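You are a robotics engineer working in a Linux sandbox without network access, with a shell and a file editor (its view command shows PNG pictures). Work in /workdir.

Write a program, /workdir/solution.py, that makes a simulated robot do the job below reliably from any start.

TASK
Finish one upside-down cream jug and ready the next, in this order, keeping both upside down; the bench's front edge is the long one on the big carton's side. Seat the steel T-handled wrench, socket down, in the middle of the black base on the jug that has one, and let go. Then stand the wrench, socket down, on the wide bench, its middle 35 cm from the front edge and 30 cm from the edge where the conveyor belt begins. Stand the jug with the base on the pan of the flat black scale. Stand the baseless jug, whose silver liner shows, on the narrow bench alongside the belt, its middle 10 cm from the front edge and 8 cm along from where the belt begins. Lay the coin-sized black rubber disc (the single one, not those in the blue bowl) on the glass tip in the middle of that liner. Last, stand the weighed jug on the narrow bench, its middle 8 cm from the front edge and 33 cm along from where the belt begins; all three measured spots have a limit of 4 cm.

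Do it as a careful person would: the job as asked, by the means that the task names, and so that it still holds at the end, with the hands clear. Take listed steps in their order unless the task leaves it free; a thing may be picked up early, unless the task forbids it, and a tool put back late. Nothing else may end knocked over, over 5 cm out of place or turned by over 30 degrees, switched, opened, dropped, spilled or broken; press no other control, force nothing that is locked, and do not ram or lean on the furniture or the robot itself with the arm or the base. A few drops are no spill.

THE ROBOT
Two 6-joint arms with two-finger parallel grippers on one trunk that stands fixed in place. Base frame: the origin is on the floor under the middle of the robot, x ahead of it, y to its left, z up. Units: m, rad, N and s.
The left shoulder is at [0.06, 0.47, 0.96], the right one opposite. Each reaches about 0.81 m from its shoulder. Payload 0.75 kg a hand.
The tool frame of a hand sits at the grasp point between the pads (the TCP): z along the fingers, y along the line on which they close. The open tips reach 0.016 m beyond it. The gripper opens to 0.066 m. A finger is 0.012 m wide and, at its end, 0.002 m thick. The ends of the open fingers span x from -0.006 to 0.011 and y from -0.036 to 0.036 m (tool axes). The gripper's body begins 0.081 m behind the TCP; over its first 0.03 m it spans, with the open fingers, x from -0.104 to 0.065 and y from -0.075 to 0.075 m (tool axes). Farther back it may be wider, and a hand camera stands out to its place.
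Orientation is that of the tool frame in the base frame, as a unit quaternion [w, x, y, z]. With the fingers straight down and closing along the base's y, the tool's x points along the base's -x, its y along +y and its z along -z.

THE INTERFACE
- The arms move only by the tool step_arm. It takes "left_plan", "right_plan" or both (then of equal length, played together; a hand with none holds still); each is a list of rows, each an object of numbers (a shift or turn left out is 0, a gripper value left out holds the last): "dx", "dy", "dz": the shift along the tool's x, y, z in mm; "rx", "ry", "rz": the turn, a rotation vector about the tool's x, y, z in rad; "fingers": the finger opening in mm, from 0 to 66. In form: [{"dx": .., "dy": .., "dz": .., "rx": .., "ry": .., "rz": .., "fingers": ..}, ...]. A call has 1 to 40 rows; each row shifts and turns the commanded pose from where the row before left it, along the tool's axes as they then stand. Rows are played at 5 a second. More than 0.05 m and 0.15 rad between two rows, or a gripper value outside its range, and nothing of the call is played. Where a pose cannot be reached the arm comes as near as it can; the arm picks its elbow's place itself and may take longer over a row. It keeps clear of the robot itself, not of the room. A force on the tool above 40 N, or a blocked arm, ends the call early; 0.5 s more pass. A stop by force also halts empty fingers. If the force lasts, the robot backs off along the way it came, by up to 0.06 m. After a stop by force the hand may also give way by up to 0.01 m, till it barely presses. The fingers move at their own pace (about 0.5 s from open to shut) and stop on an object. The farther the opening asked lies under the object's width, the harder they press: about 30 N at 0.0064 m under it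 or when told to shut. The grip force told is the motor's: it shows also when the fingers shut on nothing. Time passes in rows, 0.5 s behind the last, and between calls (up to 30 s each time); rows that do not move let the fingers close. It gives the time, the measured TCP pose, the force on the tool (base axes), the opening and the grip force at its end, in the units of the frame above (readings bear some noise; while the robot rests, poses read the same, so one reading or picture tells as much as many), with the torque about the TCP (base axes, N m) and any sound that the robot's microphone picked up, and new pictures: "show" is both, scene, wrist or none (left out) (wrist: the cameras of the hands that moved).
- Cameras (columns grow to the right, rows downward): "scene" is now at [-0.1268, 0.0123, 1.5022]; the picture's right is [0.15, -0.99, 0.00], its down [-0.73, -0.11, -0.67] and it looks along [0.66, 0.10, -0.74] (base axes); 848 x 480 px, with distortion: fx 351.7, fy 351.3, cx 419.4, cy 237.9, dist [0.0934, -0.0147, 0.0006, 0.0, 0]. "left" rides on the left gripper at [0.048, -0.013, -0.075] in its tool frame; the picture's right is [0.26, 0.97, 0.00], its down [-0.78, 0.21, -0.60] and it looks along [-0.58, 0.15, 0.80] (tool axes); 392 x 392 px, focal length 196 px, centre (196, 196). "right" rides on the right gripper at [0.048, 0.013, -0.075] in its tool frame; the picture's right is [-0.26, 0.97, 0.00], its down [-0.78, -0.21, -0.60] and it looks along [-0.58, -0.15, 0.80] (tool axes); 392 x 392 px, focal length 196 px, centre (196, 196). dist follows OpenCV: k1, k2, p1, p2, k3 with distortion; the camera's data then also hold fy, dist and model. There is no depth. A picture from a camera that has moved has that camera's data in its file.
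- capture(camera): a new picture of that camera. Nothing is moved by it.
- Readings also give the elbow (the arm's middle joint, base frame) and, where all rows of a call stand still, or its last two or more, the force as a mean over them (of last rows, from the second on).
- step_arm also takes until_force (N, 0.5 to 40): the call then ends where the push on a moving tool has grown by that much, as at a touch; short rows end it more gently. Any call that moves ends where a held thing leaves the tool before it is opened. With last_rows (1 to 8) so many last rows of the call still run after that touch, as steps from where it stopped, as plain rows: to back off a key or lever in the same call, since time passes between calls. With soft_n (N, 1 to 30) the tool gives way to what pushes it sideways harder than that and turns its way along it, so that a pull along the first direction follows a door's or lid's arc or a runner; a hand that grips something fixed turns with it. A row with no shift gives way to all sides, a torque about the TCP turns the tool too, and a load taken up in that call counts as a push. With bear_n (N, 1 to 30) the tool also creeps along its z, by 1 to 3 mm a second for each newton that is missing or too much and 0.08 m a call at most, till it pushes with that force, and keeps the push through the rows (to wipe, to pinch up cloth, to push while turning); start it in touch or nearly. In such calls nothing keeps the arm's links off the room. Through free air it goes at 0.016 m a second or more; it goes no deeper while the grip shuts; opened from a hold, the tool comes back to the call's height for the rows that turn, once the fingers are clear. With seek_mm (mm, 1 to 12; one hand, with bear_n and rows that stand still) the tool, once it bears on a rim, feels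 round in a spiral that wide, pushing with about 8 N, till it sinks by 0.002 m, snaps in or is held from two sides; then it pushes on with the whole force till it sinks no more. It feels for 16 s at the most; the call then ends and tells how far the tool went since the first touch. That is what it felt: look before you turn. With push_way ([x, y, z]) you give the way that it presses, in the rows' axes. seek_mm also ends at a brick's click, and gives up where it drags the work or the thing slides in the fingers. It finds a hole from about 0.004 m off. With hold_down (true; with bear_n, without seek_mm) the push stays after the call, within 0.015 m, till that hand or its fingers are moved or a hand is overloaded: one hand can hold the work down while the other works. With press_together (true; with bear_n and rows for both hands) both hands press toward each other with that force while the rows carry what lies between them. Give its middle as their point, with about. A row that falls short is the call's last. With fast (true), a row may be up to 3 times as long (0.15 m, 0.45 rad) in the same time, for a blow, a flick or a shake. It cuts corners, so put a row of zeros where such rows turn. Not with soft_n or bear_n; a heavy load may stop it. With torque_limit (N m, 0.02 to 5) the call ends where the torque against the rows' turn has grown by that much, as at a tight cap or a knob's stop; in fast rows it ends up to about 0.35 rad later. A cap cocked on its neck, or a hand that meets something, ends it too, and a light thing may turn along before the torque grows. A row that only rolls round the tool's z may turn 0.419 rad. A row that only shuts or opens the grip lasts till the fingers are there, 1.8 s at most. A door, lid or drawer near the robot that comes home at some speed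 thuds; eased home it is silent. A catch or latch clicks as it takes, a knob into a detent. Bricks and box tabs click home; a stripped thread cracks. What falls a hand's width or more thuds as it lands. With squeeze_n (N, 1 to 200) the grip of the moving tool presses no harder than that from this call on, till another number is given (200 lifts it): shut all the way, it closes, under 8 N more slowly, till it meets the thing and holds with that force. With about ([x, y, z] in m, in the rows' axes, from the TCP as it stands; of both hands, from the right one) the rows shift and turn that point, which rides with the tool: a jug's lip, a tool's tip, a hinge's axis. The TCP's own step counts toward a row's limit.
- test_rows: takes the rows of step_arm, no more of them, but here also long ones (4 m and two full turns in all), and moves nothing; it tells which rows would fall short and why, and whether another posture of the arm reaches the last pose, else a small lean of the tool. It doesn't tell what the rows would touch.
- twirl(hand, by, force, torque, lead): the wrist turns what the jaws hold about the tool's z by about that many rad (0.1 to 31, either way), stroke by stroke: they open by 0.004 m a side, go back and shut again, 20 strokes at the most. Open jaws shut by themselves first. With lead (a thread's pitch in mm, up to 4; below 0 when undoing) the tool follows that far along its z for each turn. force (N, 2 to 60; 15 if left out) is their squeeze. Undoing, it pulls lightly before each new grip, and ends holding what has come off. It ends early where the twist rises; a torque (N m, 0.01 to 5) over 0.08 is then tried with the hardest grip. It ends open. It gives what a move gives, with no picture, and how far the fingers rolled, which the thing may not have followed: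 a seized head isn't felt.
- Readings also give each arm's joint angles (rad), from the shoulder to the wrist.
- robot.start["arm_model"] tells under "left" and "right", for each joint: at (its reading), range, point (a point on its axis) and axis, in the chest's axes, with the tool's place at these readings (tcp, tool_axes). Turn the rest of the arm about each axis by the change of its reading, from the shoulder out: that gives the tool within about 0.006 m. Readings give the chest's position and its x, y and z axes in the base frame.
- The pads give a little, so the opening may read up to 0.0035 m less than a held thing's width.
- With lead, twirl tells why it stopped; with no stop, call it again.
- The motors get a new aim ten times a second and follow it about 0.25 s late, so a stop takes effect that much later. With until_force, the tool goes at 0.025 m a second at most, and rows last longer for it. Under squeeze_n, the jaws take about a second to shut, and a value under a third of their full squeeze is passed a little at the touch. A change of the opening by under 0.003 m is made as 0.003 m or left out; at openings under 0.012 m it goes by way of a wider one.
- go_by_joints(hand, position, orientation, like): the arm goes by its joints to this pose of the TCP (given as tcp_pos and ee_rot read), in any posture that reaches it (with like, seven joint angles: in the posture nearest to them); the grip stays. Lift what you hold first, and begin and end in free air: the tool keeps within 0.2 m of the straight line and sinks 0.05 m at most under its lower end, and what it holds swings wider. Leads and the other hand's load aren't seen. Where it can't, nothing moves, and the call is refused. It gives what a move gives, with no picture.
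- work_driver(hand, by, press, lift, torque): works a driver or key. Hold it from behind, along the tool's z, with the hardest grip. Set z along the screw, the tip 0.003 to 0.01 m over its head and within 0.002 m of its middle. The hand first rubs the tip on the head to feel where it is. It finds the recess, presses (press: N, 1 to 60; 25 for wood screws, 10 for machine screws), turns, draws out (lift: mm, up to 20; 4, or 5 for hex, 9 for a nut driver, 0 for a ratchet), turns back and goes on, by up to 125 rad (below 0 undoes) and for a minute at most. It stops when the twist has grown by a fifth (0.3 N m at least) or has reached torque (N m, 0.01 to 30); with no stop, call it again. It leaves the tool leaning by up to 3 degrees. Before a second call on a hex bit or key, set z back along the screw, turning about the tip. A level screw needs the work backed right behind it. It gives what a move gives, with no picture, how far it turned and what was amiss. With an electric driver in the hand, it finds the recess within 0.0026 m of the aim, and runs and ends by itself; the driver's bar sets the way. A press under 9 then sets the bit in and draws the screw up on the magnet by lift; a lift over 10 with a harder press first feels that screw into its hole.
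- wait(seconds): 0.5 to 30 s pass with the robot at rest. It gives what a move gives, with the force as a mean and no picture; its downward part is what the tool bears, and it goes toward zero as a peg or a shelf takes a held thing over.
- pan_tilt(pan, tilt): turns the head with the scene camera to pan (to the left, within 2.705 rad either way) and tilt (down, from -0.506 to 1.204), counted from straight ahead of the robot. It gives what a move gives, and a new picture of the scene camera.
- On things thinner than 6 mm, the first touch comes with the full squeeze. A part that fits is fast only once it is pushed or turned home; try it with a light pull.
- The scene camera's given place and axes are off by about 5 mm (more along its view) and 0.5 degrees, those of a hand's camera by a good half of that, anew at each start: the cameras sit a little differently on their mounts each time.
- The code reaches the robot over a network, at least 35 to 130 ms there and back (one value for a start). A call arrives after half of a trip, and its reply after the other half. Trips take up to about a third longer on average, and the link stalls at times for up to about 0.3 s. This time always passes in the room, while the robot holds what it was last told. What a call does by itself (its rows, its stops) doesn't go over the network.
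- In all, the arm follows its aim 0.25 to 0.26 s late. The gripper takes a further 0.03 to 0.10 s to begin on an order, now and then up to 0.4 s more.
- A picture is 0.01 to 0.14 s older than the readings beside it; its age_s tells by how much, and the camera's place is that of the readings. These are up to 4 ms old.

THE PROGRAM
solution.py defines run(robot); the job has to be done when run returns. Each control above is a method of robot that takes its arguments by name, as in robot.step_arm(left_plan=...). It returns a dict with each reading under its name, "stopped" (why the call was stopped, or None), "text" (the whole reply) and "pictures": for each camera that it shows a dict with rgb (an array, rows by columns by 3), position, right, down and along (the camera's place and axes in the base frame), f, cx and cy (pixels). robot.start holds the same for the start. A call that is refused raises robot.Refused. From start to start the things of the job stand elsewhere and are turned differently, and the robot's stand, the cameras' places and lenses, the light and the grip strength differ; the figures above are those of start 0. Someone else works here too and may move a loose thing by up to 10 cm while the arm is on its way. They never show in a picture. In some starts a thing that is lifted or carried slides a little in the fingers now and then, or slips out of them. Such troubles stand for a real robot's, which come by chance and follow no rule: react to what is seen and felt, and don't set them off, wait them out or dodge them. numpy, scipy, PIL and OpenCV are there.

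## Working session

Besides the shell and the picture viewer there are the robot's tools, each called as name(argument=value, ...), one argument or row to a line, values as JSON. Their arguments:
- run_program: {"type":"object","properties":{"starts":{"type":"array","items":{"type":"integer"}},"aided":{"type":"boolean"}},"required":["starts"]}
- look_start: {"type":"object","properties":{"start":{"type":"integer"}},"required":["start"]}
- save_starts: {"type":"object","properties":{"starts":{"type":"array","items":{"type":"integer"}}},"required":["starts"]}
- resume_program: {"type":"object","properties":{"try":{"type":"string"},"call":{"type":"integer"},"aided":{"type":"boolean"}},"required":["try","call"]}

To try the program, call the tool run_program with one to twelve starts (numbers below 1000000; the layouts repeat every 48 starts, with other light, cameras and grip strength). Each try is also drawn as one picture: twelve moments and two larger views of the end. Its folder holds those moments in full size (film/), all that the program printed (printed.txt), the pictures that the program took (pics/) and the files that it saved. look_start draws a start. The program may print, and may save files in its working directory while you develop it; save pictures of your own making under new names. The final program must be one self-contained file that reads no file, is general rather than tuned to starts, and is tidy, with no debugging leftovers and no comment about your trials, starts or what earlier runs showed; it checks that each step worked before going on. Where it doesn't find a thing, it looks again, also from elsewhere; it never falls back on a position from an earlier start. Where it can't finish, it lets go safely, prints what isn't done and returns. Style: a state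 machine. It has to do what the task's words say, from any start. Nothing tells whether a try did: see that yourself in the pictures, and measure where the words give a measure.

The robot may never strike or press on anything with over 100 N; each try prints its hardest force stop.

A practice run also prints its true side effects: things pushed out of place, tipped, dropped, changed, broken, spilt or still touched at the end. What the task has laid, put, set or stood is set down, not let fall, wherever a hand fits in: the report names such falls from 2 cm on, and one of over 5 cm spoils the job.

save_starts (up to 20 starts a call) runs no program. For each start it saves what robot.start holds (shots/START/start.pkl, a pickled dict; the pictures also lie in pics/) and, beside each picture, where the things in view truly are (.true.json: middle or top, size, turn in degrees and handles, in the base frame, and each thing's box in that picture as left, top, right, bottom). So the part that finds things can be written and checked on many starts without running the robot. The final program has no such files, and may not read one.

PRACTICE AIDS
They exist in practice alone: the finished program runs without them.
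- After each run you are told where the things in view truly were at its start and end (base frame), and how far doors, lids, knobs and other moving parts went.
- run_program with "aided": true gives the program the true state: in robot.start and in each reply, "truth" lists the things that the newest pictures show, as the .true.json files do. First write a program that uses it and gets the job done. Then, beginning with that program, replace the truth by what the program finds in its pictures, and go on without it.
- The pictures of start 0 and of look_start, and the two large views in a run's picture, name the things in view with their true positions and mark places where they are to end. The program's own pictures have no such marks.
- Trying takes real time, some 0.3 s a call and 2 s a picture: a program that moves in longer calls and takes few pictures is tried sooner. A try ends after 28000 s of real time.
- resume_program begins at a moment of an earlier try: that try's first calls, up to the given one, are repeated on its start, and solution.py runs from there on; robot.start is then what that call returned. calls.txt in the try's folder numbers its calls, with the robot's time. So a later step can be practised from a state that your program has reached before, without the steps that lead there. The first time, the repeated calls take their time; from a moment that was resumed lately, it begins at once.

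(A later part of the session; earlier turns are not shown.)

```bash
cd /workdir && wc -l src/*.py && cat src/p0*.py src/p1*.py
```

```text
  101 src/p0_head.py
  360 src/p1_shapes.py
  235 src/p2_vision.py
  313 src/p3_arm.py
   65 src/p4_holds.py
  369 src/p5_cell.py
  303 src/p6_job.py
 1746 total
"""Finishes one upside-down jug and readies the next, as a state machine.

The head camera finds the bench and the things. A hand's own camera then measures each thing
against the fingers before it is taken, and every step is checked before the next one begins.
"""
from contextlib import suppress
from copy import copy
from itertools import combinations, groupby, product
from typing import NamedTuple

import cv2
import numpy as np
from scipy.spatial.transform import Rotation

# ---------------------------------------------------------------- geometry

AHEAD, LEFT, UP = np.eye(3)


class Trouble(Exception):
    """A step did not work; the state machine looks again and retries."""


class Refusal(Trouble):
    """The robot did not take a call, and nothing has moved."""


class Overload(Trouble):
    """A move was stopped by force."""


def unit(v):
    return v / np.maximum(np.linalg.norm(v, axis=-1, keepdims=True), 1e-12)


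def length(v):
    return np.linalg.norm(v, axis=-1)


def wrap(angle, period=2 * np.pi):
    return (angle + period / 2) % period - period / 2


def turn(vector):
    return cv2.Rodrigues(np.asarray(vector, float))[0]


def turn_of(R):
    return Rotation.from_matrix(R).as_rotvec()


def heading(angle):
    return np.stack([np.cos(angle), np.sin(angle), np.zeros_like(angle, float)], -1)


def bearing(v):
    return np.arctan2(v[1], v[0])


def grid(*axes):
    return np.stack(np.meshgrid(*axes, indexing="ij"), -1).reshape(-1, len(axes))


class Pose(NamedTuple):
    p: np.ndarray
    R: np.ndarray

    def __matmul__(self, other):
        return Pose(self.p + self.R @ other.p, self.R @ other.R)

    def inverse(self):
        return Pose(-self.R.T @ self.p, self.R.T)

    def put(self, points):
        return points @ self.R.T + self.p

    def local(self, points):
        return (points - self.p) @ self.R

    def shifted(self, by):
        return Pose(self.p + by, self.R)

    def turned(self, by, about):
        R = turn(by)
        return Pose(about + R @ (self.p - about), R @ self.R)

    def yaw(self):
        return bearing(self.R[:, 0])

    def tilt(self):
        """The turn that has taken the z axis away from the vertical."""
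        return unit(np.cross(UP, self.R[:, 2])) * np.arccos(np.clip(self.R[2, 2], -1, 1))


def upright(p, yaw=0.0):
    return Pose(np.array(p, float), turn(yaw * UP))


def fingers_down(p, yaw, lean):
    """Fingers down, leaning forward toward the heading yaw and closing across it; the camera is behind."""
    return Pose(np.array(p, float), turn(yaw * UP) @ turn((np.pi - lean) * LEFT))


# ---------------------------------------------------------------- the things' shapes
# An outline is a table of rows: point, tangent, outward direction, and how the logarithms of red,
# green and blue change on the way out.

CREAM, BRIGHT, DARK, ANY = (-1.2, 0.0, 0.9), (-0.6, -0.4, 0.0), (0.3, 0.7, 0.0), (0.0, 0.0, 0.0)
ON_GREEN, LIT_CREAM = (-0.6, 1.0, 0.0), (-1.1, 0.0, 0.3)
NO_OUTLINE = np.zeros((0, 12))


def rows_of(points, tangents, outward, contrast):
    return np.hstack([np.broadcast_to(part, (len(points), np.shape(part)[-1]))
                      for part in (points, tangents, outward, contrast)])


def circle(radius, z, count, contrast):
    out = heading(np.linspace(0, 2 * np.pi, count, endpoint=False))
    return rows_of(radius * out + z * UP, np.cross(UP, out), out, contrast)


def segment(a, b, outward, count, contrast):
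    return rows_of(np.linspace(a, b, count), unit(np.subtract(b, a)), outward, contrast)


def rectangle(middle, half_x, half_y, rounding, count, contrast):
    sides = [(s * AHEAD, half_x, LEFT * (half_y - rounding)) for s in (1, -1)]
    sides += [(s * LEFT, half_y, AHEAD * (half_x - rounding)) for s in (1, -1)]
    return np.vstack([segment(middle + out * half - span, middle + out * half + span, out, count, contrast)
                      for out, half, span in sides])


def flanks(z, radius, eye, contrast):
    """The two side lines of an upright body of revolution, as seen from the eye."""
    slope = np.gradient(radius, z)
    cosine = (radius + slope * (eye[2] - z)) / length(eye[:2])
    keep = np.tile(np.abs(cosine) < 0.97, 2)
    half = np.arccos(np.clip(cosine, -1, 1))
    out = heading(bearing(eye) + np.r_[half, -half])
    points = np.tile(radius, 2)[:, None] * out + np.tile(z, 2)[:, None] * UP
    normal = out - np.tile(slope, 2)[:, None] * UP
    return rows_of(points, unit(np.cross(normal, eye - points)), normal, contrast)[keep]


def tube(path, half_width, half_depth, eye, contrast):
    """The two side lines of a bar whose path lies in the x-z plane; its width lies along y."""
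    along = unit(np.gradient(path, axis=0))
    across, out = np.cross(along, LEFT), unit(np.cross(along, eye - path))
    wide, deep = half_width * out[:, 1:2], half_depth * (out * across).sum(1, keepdims=True)
    reach = (half_width * wide * LEFT + half_depth * deep * across) / np.hypot(wide, deep)
    return np.vstack([rows_of(path + s * reach, along, s * out, contrast) for s in (1, -1)])


def egg(middle, half_axes, eye, count, contrast):
    """The outline of an ellipsoid."""
    sight = (eye - middle) / half_axes
    first, angles = unit(np.cross(sight, [0.6, 0.8, 0.0])), np.linspace(0, 2 * np.pi, count, endpoint=False)[:, None]
    out = np.cos(angles) * first + np.sin(angles) * np.cross(unit(sight), first)
    points = sight / (sight @ sight) + out * np.sqrt(max(1 - 1 / (sight @ sight), 0))
    return rows_of(middle + points * half_axes, unit(np.cross(sight, out) * half_axes), unit(points / half_axes), contrast)


def cylinder_gap(points, radius, low, high):
    side, end = length(points[..., :2]) - radius, np.maximum(points[..., 2] - high, low - points[..., 2])
    return np.where((side > 0) & (end > 0), np.hypot(side, end), np.maximum(side, end))


class Shape:
    """A thing in its own frame: the origin is under its axis, on what it stands on."""

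    top = 0.0                  # height of the part that is seen best
    symmetry = 2 * np.pi       # the turn after which it looks the same
    middle = np.zeros(3)       # the point that is put on a measured spot
    least_share = 0.45         # of its outline in view that must lie on edges of the picture
    least_count = 35           # of such points

    def flare(self, eye):
        """By how much a thin bright rim seems wider on each side."""
        return 0.002 * min(length(eye - self.top * UP), 0.4)

    def dense(self, count, eye):
        """The number of points on a line: more of them from close by, where only a part is in view."""
        return int(count * np.clip(0.3 / length(eye - self.top * UP), 1, 2.5))

    def round_outline(self, eye):
        return NO_OUTLINE

    def turning_outline(self, eye):
        return NO_OUTLINE

    def hulls(self, eye):
        """Sets of points whose hulls together cover it."""
        return [self.round_outline(eye)[:, :3], self.turning_outline(eye)[:, :3]]

    def gap(self, points):
        """Distance to the surface, below zero inside."""
        return np.ones(points.shape[:-1])

    def room(self, points):
        """The same, for keeping clear of it."""
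        return self.gap(points)

    def has_colour(self, view, pose):
        return True

    def gripped(self, width, across):
        """Its shape between fingers that close along across."""
        return self

    def outline(self, eye, round_part=True, turning_part=True):
        """The rows that the thing does not hide itself."""
        rows = np.vstack([self.round_outline(eye) if round_part else NO_OUTLINE,
                          self.turning_outline(eye) if turning_part else NO_OUTLINE])
        steps = np.minimum(length(eye - rows[:, :3]), 0.25)[:, None] * np.linspace(0.1, 1, 36) ** 2
        sight = rows[:, None, :3] + unit(eye - rows[:, :3])[:, None] * steps[..., None]
        return rows[self.gap(sight).min(1, initial=1) > -0.0006]


class Jug(Shape):
    """Upside down, with its handle toward x and its spout opposite."""

    top = 0.242
    middle = 0.0125 * AHEAD    # halfway between the axis and the middle with the handle counted in
    RIM, BORE = 0.0762, 0.074
    HEIGHTS = np.array([0.02, 0.06, 0.11, 0.16, 0.20, 0.242])
    RADII = np.array([0.0485, 0.0603, 0.0713, 0.0756, 0.0773, 0.0777])
    HANDLE = np.array([[0.086, 0, 0.197], [0.100, 0, 0.190], [0.111, 0, 0.170], [0.118, 0, 0.140], [0.122, 0, 0.110],
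                       [0.120, 0, 0.080], [0.113, 0, 0.051], [0.104, 0, 0.037], [0.082, 0, 0.035]])
    HANDLE_SIZE = np.array([0.0114, 0.0057])
    SPOUT = np.array([[-0.050, 0, 0.028], [-0.060, 0, 0.015]])
    SPOUT_SIZE = 0.017

    def radius(self, z):
        return np.interp(z, self.HEIGHTS, self.RADII)

    def round_outline(self, eye):
        z = np.linspace(0.03, 0.232, 22)
        wall = np.interp(length(eye[:2]), [0.07, 0.12], [0.0, 0.0013])    # from the side, the wall shows past the rim
        rim = circle(self.RIM + wall + self.flare(eye), self.top, self.dense(60, eye), LIT_CREAM)
        return np.vstack([flanks(z, self.radius(z), eye, CREAM), rim[rim[:, 6:9] @ eye < self.RIM]])

    def handle(self, eye):
        path = np.vstack([np.linspace(a, b, 3, endpoint=False) for a, b in zip(self.HANDLE, self.HANDLE[1:])])
        return tube(path, *self.HANDLE_SIZE, eye, CREAM)

    def spout(self, eye):
        end = egg(self.SPOUT[1], self.SPOUT_SIZE, eye, 20, CREAM)
        return np.vstack([tube(np.linspace(*self.SPOUT, 5), self.SPOUT_SIZE, self.SPOUT_SIZE, eye, CREAM),
                          end[end[:, 6:9] @ unit(self.SPOUT[1] - self.SPOUT[0]) > 0.15]])

    def turning_outline(self, eye):
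        """Handle and spout, less what runs along the body's outline; before the body they are cream on cream."""
        rows = np.vstack([self.handle(eye), self.spout(eye)])
        sight = rows[:, None, :3] + unit(eye - rows[:, :3])[:, None] * np.linspace(-0.2, 0.25, 46)[:, None]
        passes = Jug.gap(self, sight).min(1)
        rows[passes < 0, 9:] = ANY
        return rows[np.abs(passes) > 0.006]

    def hulls(self, eye):
        return [part(eye)[:, :3] for part in (self.round_outline, self.handle, self.spout)]

    def gap(self, points):
        return cylinder_gap(points, self.radius(points[..., 2]) - 0.0005, 0.0, self.top)

    def room(self, points):
        return np.minimum(self.gap(points), length(points[..., None, :] - self.HANDLE).min(-1) - 0.015)

    def skin(self):
        rings = [circle(radius, z, 20, ANY)[:, :3] for radius, z in zip(self.RADII, self.HEIGHTS)]
        return np.vstack(rings + [self.HANDLE + 0.008 * AHEAD])

    def darkness(self, view, pose):
        """How much darker the top's middle is than the body."""
        eye = pose.local(view.pose.p)
        body = circle(0.0755, self.top, 40, ANY)[:, :3]
        if length(eye[:2]) > 0.2:
            body = 0.077 * heading(bearing(eye) + np.linspace(-0.8, 0.8, 15)) + 0.2 * UP
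        return view.colour(pose.put(body))[0] - view.colour(pose.put(circle(0.052, self.top, 40, ANY)[:, :3]))[0]


class BasedJug(Jug):
    SEAT, LIP = 0.244, 0.0095  # the height of the floor in the base's middle, and of the ring over it
    RING, RECESS, CROWN = 0.061, 0.0371, 0.2532
    LUG_HALF, LUG_TOP = 0.0019, 0.2522

    def round_outline(self, eye):
        return np.vstack([super().round_outline(eye), circle(self.RECESS, self.CROWN, self.dense(32, eye), ANY),
                          circle(self.BORE - self.flare(eye), self.top, self.dense(70, eye), DARK)])

    def turning_outline(self, eye):
        lugs = [segment(0.029 * out + side, 0.0352 * out + side, side - self.LUG_TOP * UP, 5, BRIGHT)
                for out in heading(np.arange(4) * np.pi / 2)
                for side in np.outer([1, -1], self.LUG_HALF * np.cross(UP, out)) + self.LUG_TOP * UP]
        return np.vstack([super().turning_outline(eye), *lugs[:8 * (length(eye - self.top * UP) < 0.3)]])

    def gap(self, points):
        return np.minimum(super().gap(points), cylinder_gap(points, self.RING, 0.2, self.CROWN - 0.001))

    def has_colour(self, view, pose):
        return self.darkness(view, pose) > 0.4


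class BaselessJug(Jug):
    SEAT, LIP = 0.223, 0.007   # the height of the liner's dome, and of the glass tip over it
    LINER = np.array([0.0633, 0.0633, 0.0445])

    def round_outline(self, eye):
        bore = circle(self.BORE - self.flare(eye), self.top, self.dense(40, eye), DARK)
        return np.vstack([super().round_outline(eye), bore])

    def liner(self, eye):
        """The dome's outline, as far as it shows through the opening."""
        rows = egg((self.SEAT - self.LINER[2]) * UP, self.LINER, eye, self.dense(36, eye), ANY)
        opening = rows[:, :3] + (eye - rows[:, :3]) * (self.top - rows[:, 2:3]) / (eye[2] - rows[:, 2:3])
        return rows[(length(opening[:, :2]) < self.BORE - 0.004) & (rows[:, 2] > 0.185)]

    def outline(self, eye, round_part=True, turning_part=True):
        near = round_part and length(eye - self.top * UP) < 0.35
        return np.vstack([super().outline(eye, round_part, turning_part), self.liner(eye) if near else NO_OUTLINE])

    def has_colour(self, view, pose):
        return self.darkness(view, pose) < 0.9


class Wrench(Shape):
    """Socket down, with its rod along x."""

    top = 0.06
    symmetry = np.pi
    leanings = [0.07, 0.15]    # beside its seat
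    OUTER, INNER, RIM_HEIGHT = 0.035, 0.0323, 0.0604
    ROD_HEIGHT, ROD_HALF, ROD_RADIUS, TAPE_RADIUS = 0.0663, 0.11, 0.0048, 0.0061

    def round_outline(self, eye):
        count, z = self.dense(40, eye), np.linspace(0.006, 0.05, self.dense(8, eye))
        return np.vstack([circle(self.OUTER + self.flare(eye), self.RIM_HEIGHT, count, BRIGHT),
                          circle(self.INNER - self.flare(eye), self.RIM_HEIGHT, count, DARK),
                          flanks(z, np.full(len(z), self.OUTER), eye, ANY), circle(self.OUTER, 0.0, count, ANY)])

    def rod(self, count):
        return np.linspace(-1, 1, count)[:, None] * (self.ROD_HALF - 0.004) * AHEAD + self.ROD_HEIGHT * UP

    def turning_outline(self, eye):
        rod = self.rod(self.dense(36, eye))
        radius = np.where(np.abs(rod[:, :1]) < 0.024, self.TAPE_RADIUS, self.ROD_RADIUS)
        return tube(rod, radius, radius, eye, ANY)

    def hulls(self, eye):
        rod = self.rod(23)[:, None] + np.roll(circle(self.ROD_RADIUS, 0.0, 8, ANY)[:, :3], 1, 1)
        return [self.round_outline(eye)[:, :3], rod.reshape(-1, 3)]

    def gap(self, points):
        on_rod = np.clip(points[..., :1], -self.ROD_HALF, self.ROD_HALF) * AHEAD + self.ROD_HEIGHT * UP
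        return np.minimum(cylinder_gap(points, self.OUTER, 0.0, self.top), length(points - on_rod) - self.ROD_RADIUS)

    def skin(self):
        return np.vstack([self.rod(11)] + [circle(self.OUTER, z, 12, ANY)[:, :3] for z in (0.0, self.top)])


class Disc(Shape):
    top = 0.002
    symmetry = 0.0
    least_share, least_count = 0.7, 12
    leanings = [0.45]          # beside its seat
    RADIUS, EDGE, KNOB, HEIGHT = 0.0145, 0.0012, 0.0059, 0.0073

    def __init__(self, squash=np.eye(3)):
        self.squash = squash

    def gripped(self, width, across):
        return Disc(np.eye(3) - max(1 - (width + 0.0005) / (2 * self.RADIUS), 0) * np.outer(across, across))

    def round_outline(self, eye):
        rim = circle(self.RADIUS - self.flare(eye), 0.0, self.dense(32, eye), DARK)
        rim[rim[:, 6:9] @ eye < 0, 2] = self.EDGE
        knob = circle(self.KNOB, self.HEIGHT, 20, np.negative(DARK))
        rows = np.vstack([rim, knob[(knob[:, 6:9] @ eye > 0) & (length(eye) < 0.2)]])
        rows[:, :3], rows[:, 3:6] = rows[:, :3] @ self.squash, rows[:, 3:6] @ self.squash
        return rows

    def skin(self):
        return circle(self.RADIUS, 0.0, 6, ANY)[:, :3]

    def has_colour(self, view, pose):
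        """Black and not green, with brighter things all round it."""
        own = view.colour(pose.put(np.vstack([circle(r, self.top, 16, ANY)[:, :3] for r in (0.005, 0.01)])))
        around = view.colours(pose.put(np.vstack([circle(r, 0.0, 24, ANY)[:, :3] for r in (0.021, 0.03)])))
        return len(around) > 15 and np.mean(around[:, 1] > own[1] + 0.3) > 0.75 and own[1] - own[0] < 0.25


class Stack(Shape):
    """The tall pile of spare bases, which the hands must keep off."""

    top = 0.19
    symmetry = 0.0
    RADIUS = 0.072

    def round_outline(self, eye):
        rim = circle(self.RADIUS, self.top, 40, DARK)
        return np.vstack([flanks(np.linspace(0.01, 0.18, 20), np.full(20, self.RADIUS), eye, DARK),
                          rim[rim[:, 6:9] @ eye < self.RADIUS], circle(self.RADIUS, 0.0, 40, DARK)])

    def gap(self, points):
        return cylinder_gap(points, self.RADIUS, 0.0, self.top)


class Scale(Shape):
    """Its display lies toward -y."""

    top = 0.018
    middle = np.array([0.0, 0.018, 0.0])
    HALF = np.array([0.085, 0.11])
    DISPLAY = np.array([0.016, -0.087, 0.019, 0.0135])

    def turning_outline(self, eye):
        return np.vstack([rectangle(self.top * UP, *self.HALF, 0.015, 20, ON_GREEN),
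                          rectangle(np.r_[self.DISPLAY[:2], self.top], *self.DISPLAY[2:], 0.003, 4, BRIGHT)])

    def room(self, points):
        return np.max(np.abs(points) - [*self.HALF, self.top], -1)


class Bench(Shape):
    """The origin is where the front edge meets the line at which the belt begins; x points inward."""

    least_share = 0.4
    WHITE, GREY = (1.0, -0.3, 0.0), (-0.9, 1.0, 0.0)

    def turning_outline(self, eye):
        return np.vstack([segment((0.012, -0.5, 0), (0.012, 0.5, 0), -AHEAD, 50, self.WHITE),
                          segment((0.0, -0.5, 0), (0.0, 0.5, 0), -AHEAD, 25, BRIGHT),
                          segment((0.42, 0.0, 0), (0.9, 0.0, 0), LEFT, 35, self.GREY),
                          segment((0.42, -0.016, 0), (0.9, -0.016, 0), -LEFT, 35, self.GREY),
                          segment((0.346, -0.2, 0), (0.346, -0.01, 0), -AHEAD, 12, BRIGHT),
                          segment((0.391, -0.2, 0), (0.391, -0.025, 0), AHEAD, 12, BRIGHT)])


class Fingers(Shape):
    """In the tool's frame. The y of a point on a finger is counted from its pad."""

    EDGES = np.array([[[0.0, -0.2, 18.1], [-20.7, 5.5, -37.5]],
                      [[7.9, 0.8, 17.9], [12.2, 10.4, -3.5]],
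                      [[5.8, 0.2, 15.6], [2.2, 0.1, 15.4]]]) / 1000
    BLADE = np.array([[8, -0.5, 16], [0, -0.5, 16], [8, 2.5, 16], [0, 2.5, 16], [15.5, 17, -18], [13, 2, -18],
                      [-25, 6, -48], [-25, 30, -48], [15, 25, -40], [15, 4, -40]]) / 1000
    KNUCKLE = np.array([[x, y, z] for x, z in ((-22, -50), (-22, -70), (20, -32), (27, -42), (27, -70))
                        for y in (4, 60)]) / 1000

    def __init__(self, opening):
        self.opening = opening

    def both(self, points):
        return [(points + self.opening / 2 * LEFT) * [1, side, 1] for side in (1, -1)]

    def turning_outline(self, eye):
        return np.vstack([segment(*edge, out, count, DARK) for edges, side in zip(self.both(self.EDGES), (1, -1))
                          for edge, out, count in zip(edges, (-side * LEFT, side * LEFT + UP, UP), (30, 16, 6))])

    def hulls(self, eye):
        return self.both(self.BLADE) + self.both(self.KNUCKLE)
```

```bash
cd /workdir && cat src/p2*.py
```

```text
# ---------------------------------------------------------------- seeing

def camera_of(picture):
    u, _, vt = np.linalg.svd(np.array([picture["right"], picture["down"], picture["along"]], float).T)
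    return Pose(np.array(picture["position"], float), u @ vt)


class View:
    """A picture with its camera, whose axes are the picture's right, its down and the line of sight."""

    def __init__(self, picture, pose=None):
        self.pose = pose or camera_of(picture)
        self.focal = np.array([picture["f"], picture.get("fy", picture["f"])], float)
        self.centre = np.array([picture["cx"], picture["cy"]], float) - 0.5
        self.distortion = np.array(picture.get("dist", np.zeros(5)), float)
        self.rgb = picture["rgb"]
        self.image = np.log(cv2.GaussianBlur(picture["rgb"].astype(np.float32), (0, 0), 0.7) + 12)
        soft = cv2.GaussianBlur(self.image, (0, 0), 1.1)
        self.slopes = [cv2.Sobel(soft, cv2.CV_32F, *way, scale=0.125) for way in ((1, 0), (0, 1))]
        self.free = np.pad(np.ones(np.subtract(self.image.shape[:2], 6), np.uint8), 3)

    def project(self, points):
        q = self.pose.local(points)
        depth = np.maximum(q[..., 2], 1e-3)
        x, y = q[..., 0] / depth, q[..., 1] / depth
        if self.distortion.any():
            k1, k2, p1, p2, k3 = self.distortion
            r2 = np.minimum(x * x + y * y, 3.0)
            g = 1 + r2 * (k1 + r2 * (k2 + r2 * k3))
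            x, y = x * g + 2 * p1 * x * y + p2 * (r2 + 2 * x * x), y * g + p1 * (r2 + 2 * y * y) + 2 * p2 * x * y
        return np.stack([x, y], -1) * self.focal + self.centre

    def sample(self, image, pixels):
        flat = np.clip(pixels, -1e4, 1e4).astype(np.float32).reshape(-1, 2)
        sheet = np.pad(flat, ((0, 512 - len(flat) % 512), (0, 0))).reshape(-1, 512, 2)
        values = cv2.remap(image, sheet, None, cv2.INTER_LINEAR).reshape((-1,) + image.shape[2:])
        return values[:len(flat)].reshape(pixels.shape[:-1] + image.shape[2:])

    def sees(self, pixels):
        return self.sample(self.free, pixels) > 0

    def colours(self, points):
        """Logarithms of red, green and blue at those of the points that are in view."""
        pixels = self.project(points)
        return self.sample(self.image, pixels)[self.sees(pixels)]

    def colour(self, points):
        values = self.colours(points)
        return np.median(values, 0) if len(values) else np.full(3, np.nan)

    def hide(self, points):
        """Takes the hull of the points out of the part of the picture that is looked at."""
        points = points[self.pose.local(points)[:, 2] > 0.004]
        if len(points) > 2:
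            hull = cv2.convexHull(np.clip(self.project(points), -3000, 3000).round().astype(np.int32))
            cv2.fillPoly(self.free, [hull], 0)
            cv2.polylines(self.free, [hull], True, 0, 4)

    def without(self, *things):
        """This view less what the given (shape, pose) pairs cover."""
        view = copy(self)
        view.free = self.free.copy()
        for shape, pose in things:
            for points in shape.hulls(pose.local(self.pose.p)):
                view.hide(pose.put(points))
        return view

    def lay(self, rows, pose):
        """Pixels of an outline, and its outward normals in the picture."""
        points = pose.put(rows[:, :3])
        pixels = self.project(points)
        along = self.project(points + 1e-4 * rows[:, 3:6] @ pose.R.T) - pixels
        outward = self.project(points + 1e-4 * rows[:, 6:9] @ pose.R.T) - pixels
        normals = unit(along[:, ::-1] * [1, -1])
        return pixels, normals * np.where((normals * outward).sum(1) < 0, -1, 1)[:, None]

    def match(self, rows, pose, shifts):
        """For each shift of the pose, a score for the outline's points lying on slopes of their kind."""
        normals = self.lay(rows, pose)[1]
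        pixels = self.project(pose.put(rows[:, :3]) + shifts[:, None])
        right, down = (self.sample(slope, pixels) for slope in self.slopes)
        across = step_of(right * normals[:, :1] + down * normals[:, 1:], rows[:, 9:])
        along = step_of(right * normals[:, 1:] - down * normals[:, :1], rows[:, 9:])
        return ((np.clip((across - np.abs(along)) / 0.04, -0.3, 1) - 0.25) * self.sees(pixels)).sum(1)

    def edges(self, pixels, normals, contrast, reach):
        """How far along each normal the best edge of its kind lies, and how much it is to be trusted."""
        steps = np.arange(-reach - 1, reach + 1.01, 0.5)
        at = pixels[:, None] + normals[:, None] * steps[:, None]
        values, seen = self.sample(self.image, at), self.sees(at)
        slope = step_of(values[:, 2:] - values[:, :-2], contrast[:, None]) * (seen[:, 2:] & seen[:, :-2])
        before, here, after, offsets = slope[:, :-2], slope[:, 1:-1], slope[:, 2:], steps[2:-2]
        peaks = np.where((here >= after) & (here > before) & seen[:, 4:] & seen[:, :-4], np.maximum(here, 0), 0)
        best = np.argmax(np.sqrt(peaks) * (1 - 0.5 * (offsets / reach) ** 2), 1)
        a, b, c, peak = (part[np.arange(len(pixels)), best] for part in (before, here, after, peaks))
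        between = np.clip(0.25 * (a - c) / np.minimum(a - 2 * b + c, -1e-6), -0.5, 0.5)
        return offsets[best] + between, np.clip(peak / 0.04 - 0.5, 0, 1) * self.sees(pixels)


def step_of(change, contrast):
    """The size of a change of colour, counted with its sign where a kind of contrast is expected."""
    signed, size = np.einsum("...i,...i", change, contrast), np.sqrt(np.einsum("...i,...i", change, change))
    return np.where(contrast.any(-1), signed, 0.5 * size)


class Sighting(NamedTuple):
    pose: Pose
    share: float    # of the outline in view that lies on edges
    count: int      # points of the outline that lie on edges

    def merit(self):
        """Points on edges count for a sighting, the other points in view against it."""
        return self.count * (1.6 - 0.6 / max(self.share, 0.01))

    def or_better(self, *others):
        """This sighting, unless one of the others is clearly better."""
        best = max(others, key=Sighting.merit)
        return best if best.merit() > self.merit() + max(0.08 * self.merit(), 2) else self


def leading(scored, count):
    return [item for _, item in sorted(scored, key=lambda pair: -pair[0])[:count]]


def fit(view, shape, pose, spread, expected=None, reaches=(6, 4, 2.5, 2, 1.5)):
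    """Moves the pose till the outline lies on the picture's edges.

    spread: how far it may lie from the expected pose, as shifts of the shape's top and as turns."""
    expected, spread, top = expected or pose, np.array(spread, float), shape.top * UP
    for reach in reaches:
        rows = shape.outline(pose.local(view.pose.p))
        pixels, normals = view.lay(rows, pose)
        offsets, trust = view.edges(pixels, normals, rows[:, 9:], reach)
        targets = pixels + normals * offsets[:, None]
        for _ in range(3):
            points, pivot = pose.put(rows[:, :3]), pose.put(top)
            pixels = view.project(points)
            miss = ((targets - pixels) * normals).sum(1)
            pull = np.stack([((view.project(points + 1e-5 * e) - pixels) * normals).sum(1) * 1e5 for e in np.eye(3)], 1)
            J = np.hstack([pull, np.cross(points - pivot, pull)]) * spread
            weight = trust / (1 + (miss / max(0.5, reach / 4)) ** 2)
            off = np.r_[pivot - expected.put(top), turn_of(pose.R @ expected.R.T)] / spread
            step = spread * np.linalg.solve(J.T @ (J * weight[:, None]) + np.eye(6), J.T @ (weight * miss) - off)
            pose = pose.turned(step[3:], pivot).shifted(step[:3])
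    count = int(((trust > 0.5) & (np.abs(miss) < 0.9)).sum())
    return Sighting(pose, count / max(view.sees(pixels).sum(), 1), count)


def search(view, shape, near, extent, turns, most):
    """The poses that suit the picture best: up to extent (x, y, z) from near, turned by one of the turns."""
    step = 2.5 * length(near.put(shape.top * UP) - view.pose.p) / view.focal[0]
    tiles = np.ceil(np.array(extent[:2]) / 0.04).astype(int)
    half = np.r_[extent[:2] / tiles, extent[2]]
    shifts = grid(*[np.linspace(-h, h, 2 * int(h / s + 0.5) + 1) * (h > s / 2) for h, s in zip(half, (step, step, 2 * step))])
    rough = []
    for middle in grid(*[h * np.arange(1 - n, n, 2) for h, n in zip(half, (*tiles, 1))]):
        pose = near.shifted(middle)
        scores = view.match(shape.outline(pose.local(view.pose.p), turning_part=False), pose, shifts)
        rough.append((scores.max(), pose, scores))
    found, is_round = [], len(shape.round_outline(AHEAD + UP)) > 0
    for best, pose, scores in sorted(rough, key=lambda tile: -tile[0])[:2 * most if is_round else None]:
        good = np.argsort(-scores)[:12 if is_round else None]
        for angle in turns:
            turned = pose.turned(angle * UP, pose.p)
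            rows = shape.outline(turned.local(view.pose.p), round_part=False)
            total = scores[good] + view.match(rows, turned, shifts[good])
            found.append((total.max(), turned.shifted(shifts[good[total.argmax()]])))
    poses = []
    for pose in leading(found, None):
        if len(poses) < most and all(length(pose.p - other.p) > 3 * step or abs(wrap(pose.yaw() - other.yaw())) > 0.5
                                     for other in poses):
            poses.append(pose)
    return poses


def find(view, shape, near, extent, spread, swing=0.12, most=3):
    """The best sighting of the shape up to extent from near and turned by up to swing, or None."""
    swing, best = min(swing, shape.symmetry / 2), None
    turns = np.linspace(-swing, swing, 2 * int(swing / (0.04 if swing < 0.5 else 0.09)) + 1)
    for pose in search(view, shape, near, np.array(extent, float), turns, most):
        expected = Pose(np.r_[pose.p[:2], near.p[2]], pose.R)
        seen = fit(view, shape, pose, spread, expected)
        if (seen.share >= shape.least_share and seen.count >= shape.least_count
                and (extent[0] < 0.02 or shape.has_colour(view, seen.pose)) and (not best or seen.merit() > best.merit())):
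            best = seen
    return best


def find_held(view, shape, tool, last):
    """The best sighting of a thing that may have slid or swung between the pads since its last pose."""
    spread = [0.0015 if isinstance(shape, Disc) else 0.004] * 3 + [0.06, 0.06, 0.015]
    unmoved, best = fit(view, shape, last, [1e-6] * 6, reaches=(1.5,)), fit(view, shape, last, spread)
    if best.share < 0.8:
        shifts = grid(np.linspace(-0.015, 0.015, 21), [-0.002, 0, 0.002], np.linspace(-0.006, 0.015, 12)) @ tool.R.T
        level, tried = unit(np.cross(tool.R[:, 1], UP)), []
        for swing, roll in grid(np.linspace(-0.24, 0.24, 9), np.linspace(-0.12, 0.12, 5)):
            pose = last.turned(swing * tool.R[:, 1] + roll * level, tool.p)
            scores = view.match(shape.outline(pose.local(view.pose.p), turning_part=False), pose, shifts)
            tried.append((scores.max(), pose.shifted(shifts[scores.argmax()])))
        best = best.or_better(*[fit(view, shape, pose, spread) for pose in leading(tried, 10)])
        if isinstance(shape, Jug):
            spun = [best.pose @ upright(np.zeros(3), by) for by in np.linspace(-0.24, 0.24, 8)]
            best = best.or_better(*[fit(view, shape, pose, spread, reaches=(3, 2, 1.5)) for pose in spun])
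    return unmoved.or_better(best)


def find_resting(view, shape, seat):
    """The best sighting of a thing that lies in its seat, or beside it and leaning."""
    spread, reaches = [0.003, 0.003, 0.003, 0.06, 0.06, 0.04], (3, 2.5, 2, 1.5)
    best = fit(view, shape, seat, spread, reaches=reaches)
    for extent in (0.012, 0.026):
        if best.share > (0.88 if extent < 0.02 else 0.7):
            break
        shifts, tried = grid(*[np.arange(-extent, extent + 0.001, 0.0015)] * 2, [0.0, 0.004, 0.008]), []
        for lean, toward in [(0.0, 0.0), *grid(shape.leanings, np.arange(8) * np.pi / 4)]:
            pose = seat.turned(lean * heading(toward), seat.p)
            scores = view.match(shape.outline(pose.local(view.pose.p)), pose, shifts)
            tried.append((scores.max(), pose.shifted(shifts[scores.argmax()])))
        best = best.or_better(*[fit(view, shape, pose, spread, reaches=reaches) for pose in leading(tried, 5)])
    return best


def find_fingers(pictures, stated, opening):
    """How the dark fingers lie if their hand's camera sits as stated, from the brightest pixels of its pictures."""
    view = View(dict(pictures[0], rgb=np.max([picture["rgb"] for picture in pictures], 0)), stated)
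    fingers, home = Fingers(opening), upright(np.zeros(3))
    rows, shifts = fingers.turning_outline(None), grid(*[np.arange(-10, 11) / 1000] * 3)
    rows = rows[rows[:, 2] > 0.0]
    grey, normals = cv2.GaussianBlur(view.image.mean(2), (0, 0), 1.3), view.lay(rows, home)[1]
    pixels = view.project(rows[:, :3] + shifts[:, None])
    outside = np.minimum(view.sample(grey, pixels + 2 * normals), view.sample(grey, pixels + 6 * normals))
    rough = home.shifted(shifts[(outside - view.sample(grey, pixels - 2 * normals)).sum(1).argmax()])
    return fit(view, fingers, rough, [0.003] * 3 + [0.005] * 3, home, reaches=(3, 2.5, 2))
```

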